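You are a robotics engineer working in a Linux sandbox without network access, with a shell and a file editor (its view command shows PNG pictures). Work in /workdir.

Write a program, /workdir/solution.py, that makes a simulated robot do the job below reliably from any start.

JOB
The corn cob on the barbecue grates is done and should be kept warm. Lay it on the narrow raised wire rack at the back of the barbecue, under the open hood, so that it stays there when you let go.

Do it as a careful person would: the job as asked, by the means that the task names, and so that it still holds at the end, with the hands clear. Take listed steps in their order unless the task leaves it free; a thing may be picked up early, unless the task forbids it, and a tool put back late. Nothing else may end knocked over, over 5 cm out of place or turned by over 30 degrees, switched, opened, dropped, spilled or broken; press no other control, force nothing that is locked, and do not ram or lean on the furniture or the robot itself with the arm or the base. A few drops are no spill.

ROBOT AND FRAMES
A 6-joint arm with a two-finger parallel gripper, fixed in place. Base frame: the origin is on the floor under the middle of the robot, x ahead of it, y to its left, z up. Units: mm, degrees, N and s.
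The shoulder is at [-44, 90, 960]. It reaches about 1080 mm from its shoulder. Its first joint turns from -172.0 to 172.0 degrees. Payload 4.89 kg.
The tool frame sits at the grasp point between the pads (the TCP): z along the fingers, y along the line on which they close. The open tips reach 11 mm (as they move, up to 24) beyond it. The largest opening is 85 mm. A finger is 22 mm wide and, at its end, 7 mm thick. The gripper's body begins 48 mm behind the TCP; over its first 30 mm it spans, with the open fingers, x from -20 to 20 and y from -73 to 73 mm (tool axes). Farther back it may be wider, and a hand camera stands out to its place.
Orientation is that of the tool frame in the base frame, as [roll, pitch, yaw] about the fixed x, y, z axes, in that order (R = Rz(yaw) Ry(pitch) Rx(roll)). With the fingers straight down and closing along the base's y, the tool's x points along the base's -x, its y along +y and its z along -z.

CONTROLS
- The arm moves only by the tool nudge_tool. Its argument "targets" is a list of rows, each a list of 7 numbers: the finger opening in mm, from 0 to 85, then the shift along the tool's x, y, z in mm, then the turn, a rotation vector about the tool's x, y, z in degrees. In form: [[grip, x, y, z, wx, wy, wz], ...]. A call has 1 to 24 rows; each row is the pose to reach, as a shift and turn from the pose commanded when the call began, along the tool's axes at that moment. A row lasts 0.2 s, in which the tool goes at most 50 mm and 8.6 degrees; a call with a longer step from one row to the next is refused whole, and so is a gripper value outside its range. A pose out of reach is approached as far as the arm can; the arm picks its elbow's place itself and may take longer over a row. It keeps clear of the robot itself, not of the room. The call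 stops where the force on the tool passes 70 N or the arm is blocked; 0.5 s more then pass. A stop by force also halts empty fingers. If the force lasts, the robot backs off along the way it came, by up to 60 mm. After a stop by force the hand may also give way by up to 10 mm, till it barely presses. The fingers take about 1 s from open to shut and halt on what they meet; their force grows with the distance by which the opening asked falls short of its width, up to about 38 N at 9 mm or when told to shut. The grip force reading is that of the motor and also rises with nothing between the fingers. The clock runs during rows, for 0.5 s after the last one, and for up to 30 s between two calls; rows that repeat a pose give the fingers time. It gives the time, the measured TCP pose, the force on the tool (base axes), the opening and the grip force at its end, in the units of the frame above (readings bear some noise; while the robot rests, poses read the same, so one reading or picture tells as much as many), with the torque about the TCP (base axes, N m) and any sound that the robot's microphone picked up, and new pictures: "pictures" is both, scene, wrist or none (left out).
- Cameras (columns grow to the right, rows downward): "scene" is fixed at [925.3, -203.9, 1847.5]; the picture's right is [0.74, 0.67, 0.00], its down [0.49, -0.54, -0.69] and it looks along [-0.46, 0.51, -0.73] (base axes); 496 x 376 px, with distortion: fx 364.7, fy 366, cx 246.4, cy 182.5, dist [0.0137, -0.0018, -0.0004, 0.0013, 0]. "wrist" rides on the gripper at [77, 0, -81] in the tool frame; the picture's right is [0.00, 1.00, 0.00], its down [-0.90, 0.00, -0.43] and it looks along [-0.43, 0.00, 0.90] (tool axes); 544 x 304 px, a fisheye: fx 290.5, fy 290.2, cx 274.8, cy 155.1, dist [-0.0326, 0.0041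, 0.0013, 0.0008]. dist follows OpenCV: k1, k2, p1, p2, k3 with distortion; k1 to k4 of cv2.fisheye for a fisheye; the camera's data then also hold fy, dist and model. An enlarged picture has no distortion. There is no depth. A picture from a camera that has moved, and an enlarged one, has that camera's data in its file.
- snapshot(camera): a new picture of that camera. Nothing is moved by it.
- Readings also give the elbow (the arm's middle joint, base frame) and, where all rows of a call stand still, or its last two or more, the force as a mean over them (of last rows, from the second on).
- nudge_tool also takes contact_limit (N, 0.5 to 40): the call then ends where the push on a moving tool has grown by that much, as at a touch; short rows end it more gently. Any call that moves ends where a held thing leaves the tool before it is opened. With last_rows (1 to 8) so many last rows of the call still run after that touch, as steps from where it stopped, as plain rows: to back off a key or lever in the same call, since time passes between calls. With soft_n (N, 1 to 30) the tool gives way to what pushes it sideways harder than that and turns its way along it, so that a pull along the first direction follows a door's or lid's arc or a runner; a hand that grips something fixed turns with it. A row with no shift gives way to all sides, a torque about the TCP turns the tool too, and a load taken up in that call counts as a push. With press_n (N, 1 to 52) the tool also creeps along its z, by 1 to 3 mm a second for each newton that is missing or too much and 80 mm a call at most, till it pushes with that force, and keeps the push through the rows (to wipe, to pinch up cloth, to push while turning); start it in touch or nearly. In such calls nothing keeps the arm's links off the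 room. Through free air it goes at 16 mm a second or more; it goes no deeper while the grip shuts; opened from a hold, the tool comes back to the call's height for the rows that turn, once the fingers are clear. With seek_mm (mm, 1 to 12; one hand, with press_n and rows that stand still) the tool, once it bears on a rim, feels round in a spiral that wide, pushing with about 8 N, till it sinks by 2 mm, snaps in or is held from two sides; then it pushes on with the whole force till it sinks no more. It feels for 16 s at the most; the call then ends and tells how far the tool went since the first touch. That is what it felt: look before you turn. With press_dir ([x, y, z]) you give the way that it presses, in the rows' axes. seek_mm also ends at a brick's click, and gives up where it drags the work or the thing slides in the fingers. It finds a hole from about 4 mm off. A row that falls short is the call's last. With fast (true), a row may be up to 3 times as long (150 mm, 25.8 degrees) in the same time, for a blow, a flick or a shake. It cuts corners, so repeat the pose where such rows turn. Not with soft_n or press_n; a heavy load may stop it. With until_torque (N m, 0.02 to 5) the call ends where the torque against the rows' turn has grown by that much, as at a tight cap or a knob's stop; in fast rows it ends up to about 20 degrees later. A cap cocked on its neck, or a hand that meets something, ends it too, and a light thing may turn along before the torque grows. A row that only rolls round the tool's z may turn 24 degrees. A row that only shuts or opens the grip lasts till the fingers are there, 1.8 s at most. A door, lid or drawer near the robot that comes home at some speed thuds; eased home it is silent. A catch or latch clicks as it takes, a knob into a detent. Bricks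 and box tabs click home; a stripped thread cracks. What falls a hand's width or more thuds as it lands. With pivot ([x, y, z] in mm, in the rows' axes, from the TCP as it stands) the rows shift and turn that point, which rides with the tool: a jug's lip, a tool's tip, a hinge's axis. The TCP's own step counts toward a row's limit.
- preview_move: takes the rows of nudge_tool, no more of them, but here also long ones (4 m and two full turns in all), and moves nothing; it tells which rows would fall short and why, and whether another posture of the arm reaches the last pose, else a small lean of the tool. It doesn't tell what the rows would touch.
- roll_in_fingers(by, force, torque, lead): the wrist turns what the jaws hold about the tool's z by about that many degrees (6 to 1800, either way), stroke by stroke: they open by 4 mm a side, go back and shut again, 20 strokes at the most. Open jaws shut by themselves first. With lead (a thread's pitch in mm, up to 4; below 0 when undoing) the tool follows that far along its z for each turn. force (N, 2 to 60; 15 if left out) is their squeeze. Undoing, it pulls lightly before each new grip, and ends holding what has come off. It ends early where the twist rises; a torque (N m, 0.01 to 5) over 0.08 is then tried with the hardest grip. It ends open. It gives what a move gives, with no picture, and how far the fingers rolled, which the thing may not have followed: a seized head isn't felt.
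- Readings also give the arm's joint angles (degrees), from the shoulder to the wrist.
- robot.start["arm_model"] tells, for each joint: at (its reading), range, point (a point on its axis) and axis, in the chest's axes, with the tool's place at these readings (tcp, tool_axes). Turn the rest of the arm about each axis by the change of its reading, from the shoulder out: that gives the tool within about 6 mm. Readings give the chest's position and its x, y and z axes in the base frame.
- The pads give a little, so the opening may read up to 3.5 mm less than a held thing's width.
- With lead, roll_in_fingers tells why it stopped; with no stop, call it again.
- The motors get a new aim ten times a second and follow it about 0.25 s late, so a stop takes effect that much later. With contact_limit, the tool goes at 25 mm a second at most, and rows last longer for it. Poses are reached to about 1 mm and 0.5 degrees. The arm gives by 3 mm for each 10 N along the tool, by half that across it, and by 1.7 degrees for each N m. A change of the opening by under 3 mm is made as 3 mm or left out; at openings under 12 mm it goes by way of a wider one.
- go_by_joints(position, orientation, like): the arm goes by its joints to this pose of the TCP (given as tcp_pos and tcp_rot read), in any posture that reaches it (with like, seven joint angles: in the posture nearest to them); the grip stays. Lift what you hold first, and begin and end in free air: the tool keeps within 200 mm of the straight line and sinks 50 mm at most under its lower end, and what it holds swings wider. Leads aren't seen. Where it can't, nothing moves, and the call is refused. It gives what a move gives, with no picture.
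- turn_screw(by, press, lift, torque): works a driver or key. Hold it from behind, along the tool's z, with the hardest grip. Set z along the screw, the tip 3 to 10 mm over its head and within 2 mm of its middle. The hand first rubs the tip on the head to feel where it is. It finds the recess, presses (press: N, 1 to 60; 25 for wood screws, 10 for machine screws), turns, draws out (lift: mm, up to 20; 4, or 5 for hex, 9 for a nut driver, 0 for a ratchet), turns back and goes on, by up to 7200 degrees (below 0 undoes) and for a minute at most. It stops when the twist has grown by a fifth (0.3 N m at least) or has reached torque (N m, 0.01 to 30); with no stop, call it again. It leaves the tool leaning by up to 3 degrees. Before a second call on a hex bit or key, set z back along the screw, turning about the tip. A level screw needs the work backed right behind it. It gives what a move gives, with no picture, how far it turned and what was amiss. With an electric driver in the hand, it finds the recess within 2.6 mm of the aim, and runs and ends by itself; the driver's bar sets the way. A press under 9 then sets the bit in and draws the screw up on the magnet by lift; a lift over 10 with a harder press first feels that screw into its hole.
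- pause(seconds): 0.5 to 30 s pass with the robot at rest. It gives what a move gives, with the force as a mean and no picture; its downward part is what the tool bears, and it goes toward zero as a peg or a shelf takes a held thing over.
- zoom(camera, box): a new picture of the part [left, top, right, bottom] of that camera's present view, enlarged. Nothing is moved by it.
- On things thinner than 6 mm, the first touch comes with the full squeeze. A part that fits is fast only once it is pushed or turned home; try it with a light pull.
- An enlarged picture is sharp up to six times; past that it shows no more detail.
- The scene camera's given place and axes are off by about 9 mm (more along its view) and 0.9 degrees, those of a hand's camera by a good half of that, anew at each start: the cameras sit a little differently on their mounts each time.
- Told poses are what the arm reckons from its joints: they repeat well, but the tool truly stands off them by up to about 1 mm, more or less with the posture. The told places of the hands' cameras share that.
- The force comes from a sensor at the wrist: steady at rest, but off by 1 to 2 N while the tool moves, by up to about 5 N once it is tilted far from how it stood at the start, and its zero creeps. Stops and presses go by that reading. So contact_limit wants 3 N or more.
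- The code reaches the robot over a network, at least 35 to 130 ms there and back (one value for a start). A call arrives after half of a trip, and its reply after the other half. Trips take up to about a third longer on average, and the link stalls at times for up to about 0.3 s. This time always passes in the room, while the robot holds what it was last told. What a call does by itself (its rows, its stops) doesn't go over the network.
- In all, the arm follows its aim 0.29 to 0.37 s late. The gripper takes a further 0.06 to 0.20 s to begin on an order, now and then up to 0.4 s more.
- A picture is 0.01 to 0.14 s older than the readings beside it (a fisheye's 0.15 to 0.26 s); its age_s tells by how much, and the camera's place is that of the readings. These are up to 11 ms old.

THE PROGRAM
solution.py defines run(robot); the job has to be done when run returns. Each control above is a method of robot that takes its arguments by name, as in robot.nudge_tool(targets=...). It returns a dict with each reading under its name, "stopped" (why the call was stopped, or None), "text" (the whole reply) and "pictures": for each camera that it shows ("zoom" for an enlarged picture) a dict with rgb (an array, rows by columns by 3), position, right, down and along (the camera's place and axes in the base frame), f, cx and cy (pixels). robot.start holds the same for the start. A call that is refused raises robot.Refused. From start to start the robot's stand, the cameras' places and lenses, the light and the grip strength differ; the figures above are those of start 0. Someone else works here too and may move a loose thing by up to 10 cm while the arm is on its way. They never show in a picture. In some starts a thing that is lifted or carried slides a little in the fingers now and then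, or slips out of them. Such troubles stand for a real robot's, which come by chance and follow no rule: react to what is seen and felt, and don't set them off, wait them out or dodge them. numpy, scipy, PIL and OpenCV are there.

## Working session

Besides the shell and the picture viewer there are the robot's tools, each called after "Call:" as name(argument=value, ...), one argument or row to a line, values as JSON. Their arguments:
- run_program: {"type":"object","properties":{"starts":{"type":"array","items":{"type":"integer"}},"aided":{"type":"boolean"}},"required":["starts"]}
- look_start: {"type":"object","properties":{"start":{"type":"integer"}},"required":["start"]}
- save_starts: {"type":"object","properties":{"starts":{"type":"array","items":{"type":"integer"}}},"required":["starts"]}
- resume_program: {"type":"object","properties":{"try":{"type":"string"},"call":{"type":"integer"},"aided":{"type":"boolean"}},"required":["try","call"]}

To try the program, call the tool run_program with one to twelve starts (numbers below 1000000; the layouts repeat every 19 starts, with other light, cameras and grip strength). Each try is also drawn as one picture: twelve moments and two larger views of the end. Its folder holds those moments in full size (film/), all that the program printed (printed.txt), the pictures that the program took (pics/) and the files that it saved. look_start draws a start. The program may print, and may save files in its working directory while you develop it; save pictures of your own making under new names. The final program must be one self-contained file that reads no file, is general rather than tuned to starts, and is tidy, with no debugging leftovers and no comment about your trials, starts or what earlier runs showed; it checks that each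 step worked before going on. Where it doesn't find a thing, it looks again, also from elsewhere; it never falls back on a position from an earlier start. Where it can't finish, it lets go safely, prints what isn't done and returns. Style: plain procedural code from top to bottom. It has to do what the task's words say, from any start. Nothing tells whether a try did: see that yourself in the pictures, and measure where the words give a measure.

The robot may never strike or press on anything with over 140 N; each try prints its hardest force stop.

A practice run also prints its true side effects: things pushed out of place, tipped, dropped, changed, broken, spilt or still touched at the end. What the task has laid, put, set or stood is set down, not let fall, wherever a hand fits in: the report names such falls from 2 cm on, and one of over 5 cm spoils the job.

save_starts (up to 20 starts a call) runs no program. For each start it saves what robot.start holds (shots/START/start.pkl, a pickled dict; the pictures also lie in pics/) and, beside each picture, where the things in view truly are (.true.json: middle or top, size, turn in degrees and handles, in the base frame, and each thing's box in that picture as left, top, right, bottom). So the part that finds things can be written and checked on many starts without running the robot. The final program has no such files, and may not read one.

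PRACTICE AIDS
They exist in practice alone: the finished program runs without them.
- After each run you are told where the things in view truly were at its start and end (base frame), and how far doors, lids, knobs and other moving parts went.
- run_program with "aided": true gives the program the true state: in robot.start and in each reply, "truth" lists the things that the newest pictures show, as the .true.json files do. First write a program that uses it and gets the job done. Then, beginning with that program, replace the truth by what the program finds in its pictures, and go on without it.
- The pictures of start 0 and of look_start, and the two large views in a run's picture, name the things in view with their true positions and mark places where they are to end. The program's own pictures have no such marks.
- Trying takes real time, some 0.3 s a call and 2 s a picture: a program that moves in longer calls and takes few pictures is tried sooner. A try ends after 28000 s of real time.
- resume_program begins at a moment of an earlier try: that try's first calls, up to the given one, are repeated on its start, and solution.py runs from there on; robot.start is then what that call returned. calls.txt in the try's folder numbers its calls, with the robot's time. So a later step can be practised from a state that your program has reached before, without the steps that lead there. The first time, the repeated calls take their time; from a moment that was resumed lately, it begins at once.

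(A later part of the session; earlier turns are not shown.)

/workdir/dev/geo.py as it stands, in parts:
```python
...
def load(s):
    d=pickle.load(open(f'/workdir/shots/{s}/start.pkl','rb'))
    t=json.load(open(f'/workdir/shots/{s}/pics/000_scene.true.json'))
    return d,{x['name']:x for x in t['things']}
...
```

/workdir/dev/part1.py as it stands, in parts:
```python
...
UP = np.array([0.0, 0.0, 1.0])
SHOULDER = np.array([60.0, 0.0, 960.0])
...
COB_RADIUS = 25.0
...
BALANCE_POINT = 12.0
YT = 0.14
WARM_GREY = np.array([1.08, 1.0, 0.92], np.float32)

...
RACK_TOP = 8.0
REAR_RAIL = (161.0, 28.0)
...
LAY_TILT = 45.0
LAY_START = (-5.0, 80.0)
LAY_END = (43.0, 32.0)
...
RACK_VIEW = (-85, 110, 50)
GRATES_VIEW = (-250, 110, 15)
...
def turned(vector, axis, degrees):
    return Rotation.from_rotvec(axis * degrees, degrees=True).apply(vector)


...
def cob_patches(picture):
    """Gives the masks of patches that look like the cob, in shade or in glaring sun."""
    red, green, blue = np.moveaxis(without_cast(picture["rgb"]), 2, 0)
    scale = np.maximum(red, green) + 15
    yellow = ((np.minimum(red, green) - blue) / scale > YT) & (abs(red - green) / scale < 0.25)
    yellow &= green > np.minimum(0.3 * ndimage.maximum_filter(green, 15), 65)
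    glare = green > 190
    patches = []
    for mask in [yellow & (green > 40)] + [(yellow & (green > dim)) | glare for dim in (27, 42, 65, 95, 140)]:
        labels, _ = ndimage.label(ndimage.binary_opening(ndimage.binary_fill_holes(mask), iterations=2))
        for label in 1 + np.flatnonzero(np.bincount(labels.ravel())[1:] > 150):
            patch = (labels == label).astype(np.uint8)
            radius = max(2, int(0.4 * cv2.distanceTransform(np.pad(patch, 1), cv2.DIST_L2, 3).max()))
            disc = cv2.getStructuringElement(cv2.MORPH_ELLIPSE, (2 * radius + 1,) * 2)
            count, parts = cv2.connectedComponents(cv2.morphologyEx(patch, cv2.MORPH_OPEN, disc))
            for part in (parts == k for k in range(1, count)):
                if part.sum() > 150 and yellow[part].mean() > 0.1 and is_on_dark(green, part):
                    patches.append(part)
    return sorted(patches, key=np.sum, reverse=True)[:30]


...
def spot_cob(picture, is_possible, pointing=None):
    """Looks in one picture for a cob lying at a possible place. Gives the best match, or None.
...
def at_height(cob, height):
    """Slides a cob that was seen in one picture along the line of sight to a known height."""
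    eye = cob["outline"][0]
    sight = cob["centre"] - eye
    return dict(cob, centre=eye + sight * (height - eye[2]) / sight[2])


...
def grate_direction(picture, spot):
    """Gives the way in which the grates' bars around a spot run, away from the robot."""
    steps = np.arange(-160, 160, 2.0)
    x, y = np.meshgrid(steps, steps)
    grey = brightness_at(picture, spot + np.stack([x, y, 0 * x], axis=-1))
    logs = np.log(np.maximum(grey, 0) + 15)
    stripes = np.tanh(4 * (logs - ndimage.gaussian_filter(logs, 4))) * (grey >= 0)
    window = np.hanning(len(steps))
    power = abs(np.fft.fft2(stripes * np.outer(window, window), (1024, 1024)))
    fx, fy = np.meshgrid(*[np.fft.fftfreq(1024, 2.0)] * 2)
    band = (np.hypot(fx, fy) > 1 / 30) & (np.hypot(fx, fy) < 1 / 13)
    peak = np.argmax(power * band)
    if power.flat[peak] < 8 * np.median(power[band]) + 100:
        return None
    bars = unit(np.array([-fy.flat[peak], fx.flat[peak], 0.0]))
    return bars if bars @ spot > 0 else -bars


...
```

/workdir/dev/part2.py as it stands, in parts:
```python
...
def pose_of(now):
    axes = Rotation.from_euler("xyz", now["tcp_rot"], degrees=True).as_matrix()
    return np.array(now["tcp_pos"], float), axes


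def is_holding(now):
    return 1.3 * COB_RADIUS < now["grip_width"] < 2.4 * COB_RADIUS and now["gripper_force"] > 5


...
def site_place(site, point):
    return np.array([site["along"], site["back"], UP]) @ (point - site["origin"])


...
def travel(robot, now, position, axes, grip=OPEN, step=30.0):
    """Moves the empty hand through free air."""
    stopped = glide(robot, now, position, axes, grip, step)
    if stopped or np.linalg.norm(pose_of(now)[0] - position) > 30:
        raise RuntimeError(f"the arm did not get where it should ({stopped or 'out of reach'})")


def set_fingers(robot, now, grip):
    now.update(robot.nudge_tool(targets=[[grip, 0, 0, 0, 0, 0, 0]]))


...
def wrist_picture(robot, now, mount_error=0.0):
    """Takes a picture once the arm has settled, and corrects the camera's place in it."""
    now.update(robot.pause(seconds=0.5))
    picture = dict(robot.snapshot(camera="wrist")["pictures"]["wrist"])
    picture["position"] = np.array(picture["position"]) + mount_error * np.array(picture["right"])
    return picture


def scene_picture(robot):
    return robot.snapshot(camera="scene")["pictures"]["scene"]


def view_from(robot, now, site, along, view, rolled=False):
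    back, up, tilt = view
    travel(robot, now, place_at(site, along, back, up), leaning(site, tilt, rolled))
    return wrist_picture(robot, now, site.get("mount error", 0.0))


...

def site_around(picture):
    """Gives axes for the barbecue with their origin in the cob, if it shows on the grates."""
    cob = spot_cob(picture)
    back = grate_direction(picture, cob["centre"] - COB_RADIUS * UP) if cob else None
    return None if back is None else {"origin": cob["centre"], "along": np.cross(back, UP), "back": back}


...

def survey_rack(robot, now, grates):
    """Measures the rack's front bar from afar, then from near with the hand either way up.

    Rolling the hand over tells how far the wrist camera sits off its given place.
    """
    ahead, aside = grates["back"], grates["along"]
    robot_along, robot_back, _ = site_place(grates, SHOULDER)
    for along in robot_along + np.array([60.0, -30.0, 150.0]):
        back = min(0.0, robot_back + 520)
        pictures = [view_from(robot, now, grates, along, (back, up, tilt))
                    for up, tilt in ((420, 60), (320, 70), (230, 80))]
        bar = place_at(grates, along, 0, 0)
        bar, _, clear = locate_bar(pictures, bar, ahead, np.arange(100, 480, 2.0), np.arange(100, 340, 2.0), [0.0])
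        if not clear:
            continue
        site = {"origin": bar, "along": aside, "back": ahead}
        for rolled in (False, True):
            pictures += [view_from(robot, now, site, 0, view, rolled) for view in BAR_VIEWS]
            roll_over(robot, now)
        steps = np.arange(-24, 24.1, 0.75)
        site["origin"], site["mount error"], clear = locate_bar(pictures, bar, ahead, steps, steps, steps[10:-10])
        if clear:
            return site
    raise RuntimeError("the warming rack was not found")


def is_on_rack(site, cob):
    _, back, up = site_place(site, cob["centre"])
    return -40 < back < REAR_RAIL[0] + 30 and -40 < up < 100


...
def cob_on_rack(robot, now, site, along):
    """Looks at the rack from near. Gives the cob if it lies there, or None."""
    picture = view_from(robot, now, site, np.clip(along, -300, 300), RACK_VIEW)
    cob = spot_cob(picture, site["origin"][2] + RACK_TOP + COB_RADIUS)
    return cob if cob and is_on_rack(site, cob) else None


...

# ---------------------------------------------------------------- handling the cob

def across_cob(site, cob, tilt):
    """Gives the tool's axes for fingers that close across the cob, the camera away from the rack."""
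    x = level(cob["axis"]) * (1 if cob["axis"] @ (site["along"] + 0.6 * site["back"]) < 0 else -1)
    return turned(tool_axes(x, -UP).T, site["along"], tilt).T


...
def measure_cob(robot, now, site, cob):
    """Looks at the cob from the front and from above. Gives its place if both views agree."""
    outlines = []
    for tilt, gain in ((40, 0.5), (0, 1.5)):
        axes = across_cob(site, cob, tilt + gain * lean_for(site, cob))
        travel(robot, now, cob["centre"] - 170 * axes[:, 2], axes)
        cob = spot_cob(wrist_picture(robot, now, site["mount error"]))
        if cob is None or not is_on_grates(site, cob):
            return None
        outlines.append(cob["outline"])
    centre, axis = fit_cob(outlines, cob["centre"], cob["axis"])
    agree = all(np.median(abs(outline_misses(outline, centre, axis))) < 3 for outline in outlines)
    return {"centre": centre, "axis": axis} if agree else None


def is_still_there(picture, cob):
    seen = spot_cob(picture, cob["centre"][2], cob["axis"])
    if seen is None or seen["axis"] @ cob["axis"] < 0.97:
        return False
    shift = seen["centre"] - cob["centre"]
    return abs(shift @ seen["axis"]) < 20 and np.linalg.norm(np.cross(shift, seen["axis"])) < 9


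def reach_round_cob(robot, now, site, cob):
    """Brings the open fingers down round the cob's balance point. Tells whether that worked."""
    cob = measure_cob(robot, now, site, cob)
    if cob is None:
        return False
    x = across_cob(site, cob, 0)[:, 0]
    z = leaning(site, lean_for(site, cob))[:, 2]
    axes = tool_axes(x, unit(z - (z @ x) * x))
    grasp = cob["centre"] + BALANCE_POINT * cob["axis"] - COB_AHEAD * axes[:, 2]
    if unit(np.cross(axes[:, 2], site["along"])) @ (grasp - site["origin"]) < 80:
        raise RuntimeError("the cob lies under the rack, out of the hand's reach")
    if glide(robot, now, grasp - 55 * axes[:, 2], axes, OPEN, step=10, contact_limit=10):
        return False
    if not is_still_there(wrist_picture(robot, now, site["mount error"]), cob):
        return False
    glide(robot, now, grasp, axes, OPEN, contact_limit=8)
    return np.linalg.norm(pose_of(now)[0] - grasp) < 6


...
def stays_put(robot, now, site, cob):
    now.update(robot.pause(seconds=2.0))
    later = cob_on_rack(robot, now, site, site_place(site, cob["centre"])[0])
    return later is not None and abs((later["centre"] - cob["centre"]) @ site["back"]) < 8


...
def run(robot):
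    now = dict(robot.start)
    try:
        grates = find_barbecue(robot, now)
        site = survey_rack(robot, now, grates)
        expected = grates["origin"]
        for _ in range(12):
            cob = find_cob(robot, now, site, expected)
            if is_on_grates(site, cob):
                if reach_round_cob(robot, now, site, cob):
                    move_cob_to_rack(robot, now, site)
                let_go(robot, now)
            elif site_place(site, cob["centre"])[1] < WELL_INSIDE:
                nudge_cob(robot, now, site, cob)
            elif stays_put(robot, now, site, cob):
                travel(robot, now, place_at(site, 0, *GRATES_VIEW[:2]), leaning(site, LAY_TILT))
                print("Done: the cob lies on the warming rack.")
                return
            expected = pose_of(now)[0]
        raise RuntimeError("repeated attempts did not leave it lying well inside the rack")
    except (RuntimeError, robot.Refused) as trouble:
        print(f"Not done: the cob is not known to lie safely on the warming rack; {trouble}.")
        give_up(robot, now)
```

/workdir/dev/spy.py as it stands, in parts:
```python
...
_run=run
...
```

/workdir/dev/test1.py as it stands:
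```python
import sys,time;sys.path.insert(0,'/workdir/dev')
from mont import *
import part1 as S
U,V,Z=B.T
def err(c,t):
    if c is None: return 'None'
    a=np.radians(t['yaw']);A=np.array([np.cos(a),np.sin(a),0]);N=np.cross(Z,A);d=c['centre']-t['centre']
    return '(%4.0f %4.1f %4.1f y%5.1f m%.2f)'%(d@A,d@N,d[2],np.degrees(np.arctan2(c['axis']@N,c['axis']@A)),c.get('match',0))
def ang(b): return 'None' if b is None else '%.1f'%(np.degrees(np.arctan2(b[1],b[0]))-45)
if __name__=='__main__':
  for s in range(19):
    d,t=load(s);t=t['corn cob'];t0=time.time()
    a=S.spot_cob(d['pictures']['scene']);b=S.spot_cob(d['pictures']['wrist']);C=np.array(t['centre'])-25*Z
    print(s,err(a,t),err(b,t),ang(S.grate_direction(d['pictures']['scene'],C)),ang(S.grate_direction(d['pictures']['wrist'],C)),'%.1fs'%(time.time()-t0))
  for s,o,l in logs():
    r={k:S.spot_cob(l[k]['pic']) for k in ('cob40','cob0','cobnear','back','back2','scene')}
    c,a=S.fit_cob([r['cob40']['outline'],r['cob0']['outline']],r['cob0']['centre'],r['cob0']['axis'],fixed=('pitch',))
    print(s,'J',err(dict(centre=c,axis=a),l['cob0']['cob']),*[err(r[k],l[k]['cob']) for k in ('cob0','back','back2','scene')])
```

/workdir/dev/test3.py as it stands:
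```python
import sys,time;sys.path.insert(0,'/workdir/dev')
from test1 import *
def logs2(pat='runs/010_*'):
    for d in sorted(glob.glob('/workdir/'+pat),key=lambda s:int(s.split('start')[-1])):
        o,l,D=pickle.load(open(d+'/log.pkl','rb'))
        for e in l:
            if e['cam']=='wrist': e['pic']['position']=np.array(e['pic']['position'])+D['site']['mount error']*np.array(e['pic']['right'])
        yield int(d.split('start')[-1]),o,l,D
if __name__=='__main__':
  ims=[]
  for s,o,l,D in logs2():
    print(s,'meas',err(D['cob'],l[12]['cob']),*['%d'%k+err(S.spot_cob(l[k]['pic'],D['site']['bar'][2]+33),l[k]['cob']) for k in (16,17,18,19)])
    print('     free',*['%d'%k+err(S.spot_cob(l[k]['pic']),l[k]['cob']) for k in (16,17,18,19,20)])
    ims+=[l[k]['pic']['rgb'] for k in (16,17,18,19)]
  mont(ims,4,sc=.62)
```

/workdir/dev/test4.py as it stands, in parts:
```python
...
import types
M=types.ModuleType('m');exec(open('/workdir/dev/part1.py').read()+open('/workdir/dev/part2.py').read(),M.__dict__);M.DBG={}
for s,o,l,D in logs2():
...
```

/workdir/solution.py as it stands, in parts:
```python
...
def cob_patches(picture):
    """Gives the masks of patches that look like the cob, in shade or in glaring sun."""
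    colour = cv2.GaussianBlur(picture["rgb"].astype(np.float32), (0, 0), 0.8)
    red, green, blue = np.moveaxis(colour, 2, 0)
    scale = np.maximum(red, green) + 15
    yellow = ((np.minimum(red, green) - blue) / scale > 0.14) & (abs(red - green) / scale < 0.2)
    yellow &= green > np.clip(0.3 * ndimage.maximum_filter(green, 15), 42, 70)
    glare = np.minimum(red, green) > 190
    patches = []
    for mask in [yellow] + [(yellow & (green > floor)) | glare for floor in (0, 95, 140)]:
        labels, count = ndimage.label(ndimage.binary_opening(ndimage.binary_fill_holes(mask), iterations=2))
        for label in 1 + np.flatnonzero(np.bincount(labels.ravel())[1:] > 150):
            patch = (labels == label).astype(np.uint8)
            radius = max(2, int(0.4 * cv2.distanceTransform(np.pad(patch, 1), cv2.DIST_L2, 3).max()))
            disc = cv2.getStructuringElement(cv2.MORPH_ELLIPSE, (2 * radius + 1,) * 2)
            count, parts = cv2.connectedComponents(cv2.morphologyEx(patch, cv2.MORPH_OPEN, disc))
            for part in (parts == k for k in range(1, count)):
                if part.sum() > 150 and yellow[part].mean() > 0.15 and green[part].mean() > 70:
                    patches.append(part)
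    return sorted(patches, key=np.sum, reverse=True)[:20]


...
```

```bash
cd /workdir; python3 - <<'E'
s=open('/workdir/dev/part1.py').read()
s=s.replace("glare = green > 190","glare = green > 0.8 * green.max()").replace("/ scale > YT)","/ scale > 0.14)").replace("YT = 0.14\n","")
s=s.replace("(np.hypot(fx, fy) > 1 / 30) & (np.hypot(fx, fy) < 1 / 13)","(np.hypot(fx, fy) > 1 / 28) & (np.hypot(fx, fy) < 1 / 14)")
open('/workdir/dev/part1.py','w').write(s)
s=open('/workdir/dev/part2.py').read()
a=s.index('def site_around');b=s.index('def survey_rack')
s=s[:a]+'''def is_at_worktop(point):
    return 720 < point[2] < 1180 and np.linalg.norm(point - SHOULDER) < 1100


def is_on_rack(site, point):
    _, back, up = site_place(site, point)
    return -40 < back < REAR_RAIL[0] + 30 and -40 < up < 100


def is_on_grates(site, point):
    _, back, up = site_place(site, point)
    return -450 < back < REAR_RAIL[0] and -280 < up < -130


def site_around(picture):
    """Gives axes for the barbecue with their origin in the cob, if it shows on the grates."""
    cob = spot_cob(picture, is_at_worktop)
    back = grate_direction(picture, cob["centre"] - COB_RADIUS * UP) if cob else None
    return None if back is None else {"origin": cob["centre"], "along": np.cross(back, UP), "back": back}


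def find_barbecue(robot, now):
    """Finds the cob and the way the grates run, from afar and then from above."""
    home, home_axes = pose_of(now)
    for swing in (0, -25, 25, -50, 50):
        if swing:
            axes = turned(home_axes.T, UP, swing).T
            travel(robot, now, SHOULDER + turned(home - SHOULDER, UP, swing), axes)
        rough = site_around(scene_picture(robot)) or site_around(wrist_picture(robot, now))
        if rough is None:
            continue
        up = max(330, site_place(rough, home)[2] - 130)
        for along, back, tilt in ((-40, -50, 5), (-120, -110, 20)):
            site = site_around(view_from(robot, now, rough, along, (back, up, tilt)))
            if site:
                return site
    raise RuntimeError("the cob was not found on the grates")


'''+s[b:]
a=s.index('def is_on_rack(site, cob)');b=s.index('# ---------------------------------------------------------------- handling')
s=s[:a]+'''def cob_on_rack(robot, now, site, point):
    """Looks at the rack near a point. Gives the cob if it lies there, or None."""
    picture = view_from(robot, now, site, np.clip(site_place(site, point)[0], -300, 300), RACK_VIEW)
    cob = spot_cob(picture, lambda centre: is_on_rack(site, centre))
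    return at_height(cob, site["origin"][2] + RACK_TOP + COB_RADIUS) if cob else None


def find_cob(robot, now, site, expected):
    """Searches rack and grates for the cob, first where it is expected."""
    def is_possible(point):
        return is_on_rack(site, point) or is_on_grates(site, point)

    along, _, up = site_place(site, expected)
    views = ((0, RACK_VIEW), (-90, GRATES_VIEW))
    for shift in (0, -220, 220, -110):
        for offset, view in views if up > 0 else views[::-1]:
            picture = view_from(robot, now, site, np.clip(along + shift + offset, -300, 300), view)
            cob = spot_cob(picture, is_possible) or spot_cob(scene_picture(robot), is_possible)
            if cob and is_on_rack(site, cob["centre"]):
                cob = cob_on_rack(robot, now, site, cob["centre"])
            if cob:
                return cob
    raise RuntimeError("it was not found again, on the rack or on the grates")


'''+s[b:]
s=s.replace('''        cob = spot_cob(wrist_picture(robot, now, site["mount error"]))
        if cob is None or not is_on_grates(site, cob):
''','''        picture = wrist_picture(robot, now, site["mount error"])
        cob = spot_cob(picture, lambda centre: is_on_grates(site, centre), cob["axis"])
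        if cob is None:
''')
a=s.index('def is_still_there');b=s.index('def reach_round_cob')
s=s[:a]+'''def is_still_there(robot, now, site, cob):
    picture = wrist_picture(robot, now, site["mount error"])
    seen = spot_cob(picture, lambda centre: is_on_grates(site, centre), cob["axis"])
    if seen is None or seen["axis"] @ cob["axis"] < 0.97:
        return False
    shift = at_height(seen, cob["centre"][2])["centre"] - cob["centre"]
    return abs(shift @ seen["axis"]) < 20 and np.linalg.norm(np.cross(shift, seen["axis"])) < 9


'''+s[b:]
s=s.replace('''    x = across_cob(site, cob, 0)[:, 0]
''','''    measured_twice = np.linalg.norm(cob["centre"] - site.get("last measured", 0)) < 8
    site["last measured"] = cob["centre"]
    x = across_cob(site, cob, 0)[:, 0]
''').replace('''    if not is_still_there(wrist_picture(robot, now, site["mount error"]), cob):''','''    if not (measured_twice or is_still_there(robot, now, site, cob)):''')
s=s.replace('later = cob_on_rack(robot, now, site, site_place(site, cob["centre"])[0])','later = cob_on_rack(robot, now, site, cob["centre"])')
s=s.replace('            if is_on_grates(site, cob):\n                if reach','            if is_on_grates(site, cob["centre"]):\n                if reach')
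open('/workdir/dev/part2.py','w').write(s)
E
cat > dev/test5.py <<'E'
import sys,os,types;sys.path.insert(0,'/workdir/dev')
from test3 import *
from multiprocessing import Pool
M=types.ModuleType('m');exec(open('/workdir/dev/part1.py').read()+open('/workdir/dev/part2.py').read(),M.__dict__);M.DBG={}
def ev(s):
    d,t=load(s);c=np.array(t['corn cob']['centre']);o=[]
    for k in ('scene','wrist'):
        g=M.site_around(d['pictures'][k]);o.append(g and [*((g['origin']-c)@B),float(ang(g['back']))])
    return s,o
R=Pool(2).map(ev,sorted(int(x) for x in os.listdir('/workdir/shots')))
for k in (0,1):
    E=np.array([r[1][k] for r in R if r[1][k]]);print('none',[r[0] for r in R if not r[1][k]],'max',abs(E).max(0).round(1),[(r[0],np.round(r[1][k]).tolist()) for r in R if r[1][k] and abs(r[1][k][3])>3])
E
OMP_NUM_THREADS=1 python3 dev/test5.py; OMP_NUM_THREADS=1 python3 dev/score.py w;  G="[.78,.78,.78]" OMP_NUM_THREADS=1 python3 dev/score.py w | grep -v 'none \[\] .*bad \[\]'
```

```text
none [2001] max [105.2  43.7  76.    2. ] []
none [2013, 2017, 2024, 2029, 2077] max [125.  173.2 171.8   1.5] []
hover       12 none [] med [4.1 3.7 4.1 0.2] minm 0.98 t0.3 bad []
c40         26 none [] med [3.1 2.7 3.1 0.4] minm 0.97 t0.3 bad []
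c0          26 none [] med [2.4 0.9 3.6 0.3] minm 0.98 t0.3 bad []
sun         26 none [] med [1.8 5.4 4.4 2. ] minm 0.97 t0.3 bad []
sun_h       26 none [] med [3.5 3.6 0.  2. ] minm 0.97 t0.3 bad []
near        26 none [] med [1.8 0.6 0.  0.3] minm 0.99 t0.3 bad []
rack        14 none [] med [3.2 4.6 3.3 1.2] minm 0.93 t0.3 bad []
rack_h      14 none [] med [4.6 2.3 0.  1.1] minm 0.93 t0.3 bad []
scene_rack  8 none [] med [16.3 13.2  9.7  0.8] minm 0.72 t0.5 bad []
over        6 none [] med [5.6 1.1 5.8 0.2] minm 0.90 t0.3 bad []
```

```bash
cd /workdir; python3 - <<'E'
s=open('/workdir/dev/part2.py').read()
s=s.replace('''        cob = spot_cob(picture, lambda centre: is_on_grates(site, centre), cob["axis"])
        if cob is None:
''','''        cob = spot_cob(picture, lambda centre: is_on_grates(site, centre))
        if cob is None:
''')
open('/workdir/dev/part2.py','w').write(s)
E
cat > dev/scen.py <<'E'


# ---- practice scenarios
def _scenario(robot):
    G=globals();rng=np.random.default_rng(int(abs(robot.start['tcp_pos'][0]*977+robot.start['tcp_pos'][1]*13131+robot.start['pictures']['scene']['position'][0]*10))+SEED)
    kind=KINDS[rng.integers(len(KINDS))];st=dict(n=0,done=False)
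    g0=G['glide'];m0=G['measure_cob']
    if kind.startswith('drop'):
        k=int(kind[4]);f=rng.uniform(*FR.get(k,(.1,1)));print('SCEN',kind,'%.2f'%f)
        def glide(robot,now,p,ax,grip,step=30.,**o):
            if grip==0 and is_holding(now) and not st['done']:
                st['n']+=1
                if st['n']==k:
                    st['done']=True;p0,a0=pose_of(now)
                    a=a0@Rotation.from_rotvec(f*Rotation.from_matrix(a0.T@ax).as_rotvec()).as_matrix()
                    g0(robot,now,p0+f*(p-p0),a,0,step,**o)
                    robot.ev.append('DROP%s'%(pose_of(now)[0]-robot.o).dot(np.c_[_U,_V,UP]).round())
                    set_fingers(robot,now,60)
                    if k<5: set_fingers(robot,now,0)
                    return 'left the tool'
            return g0(robot,now,p,ax,grip,step,**o)
        G['glide']=glide
    elif kind in('move','far'):
        def measure_cob(robot,now,site,cob):
            c=m0(robot,now,site,cob)
            if not st['done']:
                st['done']=True;back=pose_of(now);ax=across_cob(site,c,0);g=c['centre']+12*c['axis']+6*UP
                g0(robot,now,g+55*UP,ax,85);g0(robot,now,g,ax,85,step=10);set_fingers(robot,now,0);g0(robot,now,g+50*UP,ax,0)
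                if kind=='move':
                    an=rng.uniform(-.3,3.44);d=rng.uniform(40,100)*(np.cos(an)*_U+np.sin(an)*_V);y=rng.uniform(-30,20)
                else:
                    y=rng.uniform(-110,70);d=rng.uniform(-450,0)*_U+rng.uniform(80,170)*_V
                print('SCEN',kind,(d@np.c_[_U,_V]).round(),round(y))
                a2=turned(ax.T,UP,y).T;g0(robot,now,g+d+50*UP,a2,0);g0(robot,now,g+d-5*UP,a2,0,step=5,contact_limit=5);set_fingers(robot,now,85)
                g0(robot,now,g+d+150*UP,a2,85);g0(robot,now,*back,85)
            return c
        G['measure_cob']=measure_cob
    elif kind in('pitch','off','shallow'):
        r0=G['move_cob_to_rack']
        def mv(robot,now,site):
            if st['done']: return r0(robot,now,site)
            st['done']=True;p,ax=pose_of(now);sg=rng.choice([-1,1])
            if kind=='pitch':
                an=sg*rng.uniform(8,24);print('SCEN pitch',round(an));a2=turned(ax.T,ax[:,1],an).T
                g0(robot,now,p,a2,85);set_fingers(robot,now,0);g0(robot,now,p+60*UP,a2,0);g0(robot,now,p+60*UP,ax,0)
                now['tcp_pos']=list(p);g1=G['glide']
                def glide(robot,now,*a,**k):
                    G['glide']=g1;now.update(robot.pause(seconds=.5));return g1(robot,now,*a,**k)
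                G['glide']=glide;s0=G['set_fingers']
                def sf(*a): G['set_fingers']=s0
                G['set_fingers']=sf
            elif kind=='off':
                d=sg*rng.uniform(30,55);print('SCEN off',round(d));g0(robot,now,p+d*ax[:,0],ax,85)
            else:
                d=rng.uniform(8,14);print('SCEN shallow',round(d));g0(robot,now,p+d*UP,ax,85)
            return r0(robot,now,site)
        G['move_cob_to_rack']=mv
    _run(robot)
FR={4:(.3,1),5:(0,.5)}
E
cat > dev/build.sh <<'E'
cd /workdir; cat dev/part1.py dev/part2.py dev/spy.py dev/scen.py > solution.py; echo "KINDS=$1;SEED=${2:-0}" >> solution.py; python3 -c "import solution"
E
sh dev/build.sh "['drop2','drop3','drop3','drop4','drop4','drop5']"
```

```text
(no output)
```

Call:
run_program(
  starts=[1006,2001,2025,2042,2013,2028,2065,2094],
  aided=true,
)

```text
start 1006: the program ran to its end; ended at 157 s after 98 calls; force stops 0; side effects: none; picture: runs/018_start1006/film.png
truly, at the start (base frame, mm): corn cob middle [644.0, 89.0, 960.0], turned -33.0 degrees; warming rack middle [618.0, 629.0, 1185.0], turned -45.0 degrees
truly, at the end (base frame, mm): corn cob middle [681.0, 553.0, 1204.0], turned -44.0 degrees; warming rack middle [618.0, 629.0, 1185.0], turned -45.0 degrees; smoker lid middle [549.0, 417.0, 949.0], turned -45.0 degrees; smoker box middle [549.0, 417.0, 903.0], turned -45.0 degrees; grill grate middle [671.0, 295.0, 925.0], turned -45.0 degrees; grill hood middle [669.0, 678.0, 1358.0], turned to 95.0 degrees (shut 0.0, open 95.0); grill grate middle [391.0, 575.0, 925.0], turned -45.0 degrees
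truly, parts that move: grill hood turns from 0 (shut) to 95 (open) degrees: 95 at the start, 95 to 95 on the way, 95 at the end; right igniter button slides from 0 (shut) to 5 (open) mm: -0 at the start, -0 to -0 on the way, -0 at the end; right rear burner knob turns from 0 (shut) to 180 (open) degrees: 0 at the start, 0 to 0 on the way, 0 at the end; fourth burner knob turns from 0 (shut) to 180 (open) degrees: 0 at the start, 0 to 0 on the way, 0 at the end; third burner knob turns from 0 (shut) to 180 (open) degrees: 0 at the start, 0 to 0 on the way, 0 at the end; grill drip tray slides from 0 (shut) to 440 (open) mm: 0 at the start, 0 to 0 on the way, 0 at the end
SCEN drop4 0.42
Done: the cob lies on the warming rack.
cob#0(400,-363,960,12) survey+ find+ measure+ reach=True DROP[ 109. -135. 1253.] cob#15(121,-175,957,-5) find+ measure+ reach=True STOP(t121 touch v-49 z1218 w51) touch=True cob#19(99,-33,1204,-1) find+ nudge cob#21(98,-9,1204,1) find+ stays=True
bar v -80.2 z 1172.9 yaw 0.0 mount 0.8 q [[5.3, 4.2], [5.6, 4.4]]

start 2001: the program ran to its end; ended at 98 s after 68 calls; force stops 0; side effects: none; picture: runs/018_start2001/film.png
truly, at the start (base frame, mm): corn cob middle [644.0, 89.0, 960.0], turned -33.0 degrees; warming rack middle [618.0, 629.0, 1185.0], turned -45.0 degrees
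truly, at the end (base frame, mm): corn cob middle [663.0, 550.0, 1203.0], turned -45.0 degrees; warming rack middle [618.0, 629.0, 1185.0], turned -45.0 degrees; smoker lid middle [549.0, 417.0, 949.0], turned -45.0 degrees; smoker box middle [549.0, 417.0, 903.0], turned -45.0 degrees; grill grate middle [671.0, 295.0, 925.0], turned -45.0 degrees; grill hood middle [669.0, 678.0, 1358.0], turned to 95.0 degrees (shut 0.0, open 95.0); grill grate middle [391.0, 575.0, 925.0], turned -45.0 degrees
truly, parts that move: grill hood turns from 0 (shut) to 95 (open) degrees: 95 at the start, 95 to 95 on the way, 95 at the end; right rear burner knob turns from 0 (shut) to 180 (open) degrees: 0 at the start, 0 to 0 on the way, 0 at the end; fourth burner knob turns from 0 (shut) to 180 (open) degrees: 0 at the start, 0 to 0 on the way, 0 at the end; third burner knob turns from 0 (shut) to 180 (open) degrees: 0 at the start, 0 to 0 on the way, 0 at the end; right igniter button slides from 0 (shut) to 5 (open) mm: -0 at the start, -0 to -0 on the way, -0 at the end; grill drip tray slides from 0 (shut) to 440 (open) mm: 0 at the start, 0 to 0 on the way, 0 at the end
SCEN drop5 0.35
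Done: the cob lies on the warming rack.
cob#0(400,-363,960,12) survey+ find+ measure+ reach=True DROP[  95.  -72. 1235.] touch=False cob#16(88,-24,1203,0) find+ stays=True
bar v -83.7 z 1171.6 yaw 1.2 mount -1.5 q [[5.7, 4.6], [6.2, 4.7]]

start 2025: the program ran to its end; ended at 94 s after 66 calls; force stops 0; side effects: corn cob was let fall 3 cm into its place; picture: runs/018_start2025/film.png
truly, at the start (base frame, mm): corn cob middle [609.0, 195.0, 960.0], turned -33.0 degrees; warming rack middle [582.0, 735.0, 1185.0], turned -45.0 degrees
truly, at the end (base frame, mm): corn cob middle [755.0, 613.0, 1204.0], turned -51.0 degrees; warming rack middle [582.0, 735.0, 1185.0], turned -45.0 degrees; grill grate middle [636.0, 402.0, 925.0], turned -45.0 degrees; smoker lid middle [514.0, 523.0, 949.0], turned -45.0 degrees; smoker box middle [514.0, 523.0, 903.0], turned -45.0 degrees
truly, parts that move: grill hood turns from 0 (shut) to 95 (open) degrees: 95 at the start, 95 to 95 on the way, 95 at the end; third burner knob turns from 0 (shut) to 180 (open) degrees: 0 at the start, 0 to 0 on the way, 0 at the end; right igniter button slides from 0 (shut) to 5 (open) mm: -0 at the start, -0 to -0 on the way, -0 at the end; right rear burner knob turns from 0 (shut) to 180 (open) degrees: 0 at the start, 0 to 0 on the way, 0 at the end; fourth burner knob turns from 0 (shut) to 180 (open) degrees: 0 at the start, 0 to 0 on the way, 0 at the end
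SCEN drop4 0.89
Done: the cob lies on the warming rack.
cob#0(401,-363,960,12) survey+ find+ measure+ reach=True DROP[ 216.  -97. 1254.] cob#15(209,36,1204,-6) find+ stays=True
bar v -81.4 z 1174.0 yaw -0.4 mount -3.0 q [[5.8, 3.6], [6.4, 4.1]]

start 2042: the program ran to its end; ended at 97 s after 66 calls; force stops 0; side effects: corn cob was let fall 4 cm into its place; picture: runs/018_start2042/film.png
truly, at the start (base frame, mm): corn cob middle [680.0, 196.0, 960.0], turned -33.0 degrees; warming rack middle [653.0, 735.0, 1185.0], turned -45.0 degrees
truly, at the end (base frame, mm): corn cob middle [761.0, 623.0, 1204.0], turned -47.0 degrees; warming rack middle [653.0, 735.0, 1185.0], turned -45.0 degrees; smoker lid middle [585.0, 523.0, 949.0], turned -45.0 degrees; grill grate middle [707.0, 402.0, 925.0], turned -45.0 degrees; smoker box middle [585.0, 523.0, 903.0], turned -45.0 degrees; grill hood middle [704.0, 784.0, 1358.0], turned to 95.0 degrees (shut 0.0, open 95.0)
truly, parts that move: third burner knob turns from 0 (shut) to 180 (open) degrees: 0 at the start, 0 to 0 on the way, 0 at the end; grill hood turns from 0 (shut) to 95 (open) degrees: 95 at the start, 95 to 95 on the way, 95 at the end; fourth burner knob turns from 0 (shut) to 180 (open) degrees: 0 at the start, 0 to 0 on the way, 0 at the end; right igniter button slides from 0 (shut) to 5 (open) mm: -0 at the start, -0 to -0 on the way, -0 at the end; right rear burner knob turns from 0 (shut) to 180 (open) degrees: 0 at the start, 0 to 0 on the way, 0 at the end
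SCEN drop4 0.81
Done: the cob lies on the warming rack.
cob#0(400,-362,960,12) survey+ find+ measure+ reach=True DROP[ 161. -101. 1250.] cob#15(156,-3,1204,-2) find+ stays=True
bar v -80.2 z 1169.7 yaw 0.0 mount 2.2 q [[6.9, 3.4], [6.4, 3.8]]

start 2013: the program ran to its end; ended at 148 s after 97 calls; force stops 0; side effects: none; picture: runs/018_start2013/film.png
truly, at the start (base frame, mm): corn cob middle [644.0, 89.0, 960.0], turned -33.0 degrees; warming rack middle [618.0, 629.0, 1185.0], turned -45.0 degrees
truly, at the end (base frame, mm): corn cob middle [682.0, 548.0, 1204.0], turned -45.0 degrees; warming rack middle [618.0, 629.0, 1185.0], turned -45.0 degrees; smoker lid middle [549.0, 417.0, 949.0], turned -45.0 degrees; smoker box middle [549.0, 417.0, 903.0], turned -45.0 degrees; grill grate middle [671.0, 295.0, 925.0], turned -45.0 degrees; grill hood middle [669.0, 678.0, 1358.0], turned to 95.0 degrees (shut 0.0, open 95.0); grill grate middle [391.0, 575.0, 925.0], turned -45.0 degrees
truly, parts that move: grill hood turns from 0 (shut) to 95 (open) degrees: 95 at the start, 95 to 95 on the way, 95 at the end; fourth burner knob turns from 0 (shut) to 180 (open) degrees: 0 at the start, 0 to 0 on the way, 0 at the end; third burner knob turns from 0 (shut) to 180 (open) degrees: 0 at the start, 0 to 0 on the way, 0 at the end; right igniter button slides from 0 (shut) to 5 (open) mm: -0 at the start, -0 to -0 on the way, -0 at the end; right rear burner knob turns from 0 (shut) to 180 (open) degrees: 0 at the start, 0 to 0 on the way, 0 at the end; grill drip tray slides from 0 (shut) to 440 (open) mm: 0 at the start, 0 to 0 on the way, 0 at the end; left igniter button slides from 0 (shut) to 5 (open) mm: -0 at the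 start, -0 to -0 on the way, -0 at the end
SCEN drop3 0.46
Done: the cob lies on the warming rack.
cob#0(400,-363,960,12) survey+ find+ measure+ reach=True DROP[ 115. -201. 1149.] cob#15(103,-183,957,-3) find+ measure+ reach=True STOP(t114 touch v-51 z1216 w51) touch=True cob#19(103,-25,1204,-1) find+ nudge cob#21(103,-12,1204,0) find+ stays=True
bar v -79.3 z 1169.9 yaw -0.4 mount 0.0 q [[5.4, 4.0], [5.1, 4.5]]

start 2028: the program ran to its end; ended at 92 s after 66 calls; force stops 0; side effects: none; picture: runs/018_start2028/film.png
truly, at the start (base frame, mm): corn cob middle [609.0, 195.0, 960.0], turned -33.0 degrees; warming rack middle [582.0, 735.0, 1185.0], turned -45.0 degrees
truly, at the end (base frame, mm): corn cob middle [760.0, 619.0, 1204.0], turned -46.0 degrees; warming rack middle [582.0, 735.0, 1185.0], turned -45.0 degrees; grill grate middle [636.0, 402.0, 925.0], turned -45.0 degrees; smoker lid middle [514.0, 523.0, 949.0], turned -45.0 degrees; smoker box middle [514.0, 523.0, 903.0], turned -45.0 degrees
truly, parts that move: grill hood turns from 0 (shut) to 95 (open) degrees: 95 at the start, 95 to 95 on the way, 95 at the end; right rear burner knob turns from 0 (shut) to 180 (open) degrees: 0 at the start, 0 to 0 on the way, 0 at the end; fourth burner knob turns from 0 (shut) to 180 (open) degrees: 0 at the start, 0 to 0 on the way, 0 at the end; third burner knob turns from 0 (shut) to 180 (open) degrees: 0 at the start, 0 to 0 on the way, 0 at the end; right igniter button slides from 0 (shut) to 5 (open) mm: -0 at the start, -0 to -0 on the way, -0 at the end
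SCEN drop5 0.19
Done: the cob lies on the warming rack.
cob#0(401,-363,960,12) survey+ find+ measure+ reach=True DROP[ 211.  -78. 1241.] touch=False cob#15(208,44,1204,-1) find+ stays=True
bar v -82.0 z 1171.1 yaw 0.0 mount 3.0 q [[5.8, 3.2], [5.9, 3.6]]

start 2065: the program ran to its end; ended at 93 s after 66 calls; force stops 0; side effects: corn cob was let fall 4 cm into its place; picture: runs/018_start2065/film.png
truly, at the start (base frame, mm): corn cob middle [644.0, 89.0, 960.0], turned -33.0 degrees; warming rack middle [618.0, 629.0, 1185.0], turned -45.0 degrees
truly, at the end (base frame, mm): corn cob middle [699.0, 550.0, 1204.0], turned -48.0 degrees; warming rack middle [618.0, 629.0, 1185.0], turned -45.0 degrees; smoker lid middle [549.0, 417.0, 949.0], turned -45.0 degrees; smoker box middle [549.0, 417.0, 903.0], turned -45.0 degrees; grill grate middle [671.0, 295.0, 925.0], turned -45.0 degrees; grill hood middle [669.0, 678.0, 1358.0], turned to 95.0 degrees (shut 0.0, open 95.0); grill grate middle [391.0, 575.0, 925.0], turned -45.0 degrees
truly, parts that move: grill hood turns from 0 (shut) to 95 (open) degrees: 95 at the start, 95 to 95 on the way, 95 at the end; right rear burner knob turns from 0 (shut) to 180 (open) degrees: 0 at the start, 0 to 0 on the way, 0 at the end; fourth burner knob turns from 0 (shut) to 180 (open) degrees: 0 at the start, 0 to 0 on the way, 0 at the end; third burner knob turns from 0 (shut) to 180 (open) degrees: 0 at the start, 0 to 0 on the way, 0 at the end; right igniter button slides from 0 (shut) to 5 (open) mm: -0 at the start, -0 to -0 on the way, -0 at the end
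SCEN drop4 0.87
Done: the cob lies on the warming rack.
cob#0(400,-363,960,12) survey+ find+ measure+ reach=True DROP[ 115.  -98. 1251.] cob#15(113,1,1204,-3) find+ stays=True
bar v -82.2 z 1171.9 yaw -0.4 mount 2.2 q [[6.1, 3.0], [6.2, 3.5]]

start 2094: the program ran to its end; ended at 150 s after 96 calls; force stops 0; side effects: none; picture: runs/018_start2094/film.png
truly, at the start (base frame, mm): corn cob middle [609.0, 195.0, 960.0], turned -33.0 degrees; warming rack middle [582.0, 735.0, 1185.0], turned -45.0 degrees
truly, at the end (base frame, mm): corn cob middle [718.0, 575.0, 1204.0], turned -46.0 degrees; warming rack middle [582.0, 735.0, 1185.0], turned -45.0 degrees; grill grate middle [636.0, 402.0, 925.0], turned -45.0 degrees; smoker lid middle [514.0, 523.0, 949.0], turned -45.0 degrees; smoker box middle [514.0, 523.0, 903.0], turned -45.0 degrees
truly, parts that move: grill hood turns from 0 (shut) to 95 (open) degrees: 95 at the start, 95 to 95 on the way, 95 at the end; right rear burner knob turns from 0 (shut) to 180 (open) degrees: 0 at the start, 0 to 0 on the way, 0 at the end; fourth burner knob turns from 0 (shut) to 180 (open) degrees: 0 at the start, 0 to 0 on the way, 0 at the end; third burner knob turns from 0 (shut) to 180 (open) degrees: 0 at the start, 0 to 0 on the way, 0 at the end; right igniter button slides from 0 (shut) to 5 (open) mm: -0 at the start, -0 to -0 on the way, -0 at the end; grill drip tray slides from 0 (shut) to 440 (open) mm: 0 at the start, 0 to 0 on the way, 0 at the end
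SCEN drop2 0.83
Done: the cob lies on the warming rack.
cob#0(401,-363,960,12) survey+ find+ measure+ reach=True DROP[ 248. -256. 1056.] cob#15(245,-218,958,3) find+ measure+ reach=True STOP(t115 touch v-53 z1214 w50) touch=True cob#19(209,-33,1204,0) find+ nudge cob#21(209,-17,1204,-1) find+ stays=True
bar v -84.3 z 1169.3 yaw -0.4 mount 2.2 q [[5.5, 3.5], [6.0, 4.0]]
```

```bash
cd /workdir; sed -i 's/LAY_START = (-5.0, 80.0)/LAY_START = (6.0, 69.0)/' dev/part1.py; sh dev/build.sh "['move','far','pitch','off','shallow','far','pitch']" 1
```

```text
(no output)
```

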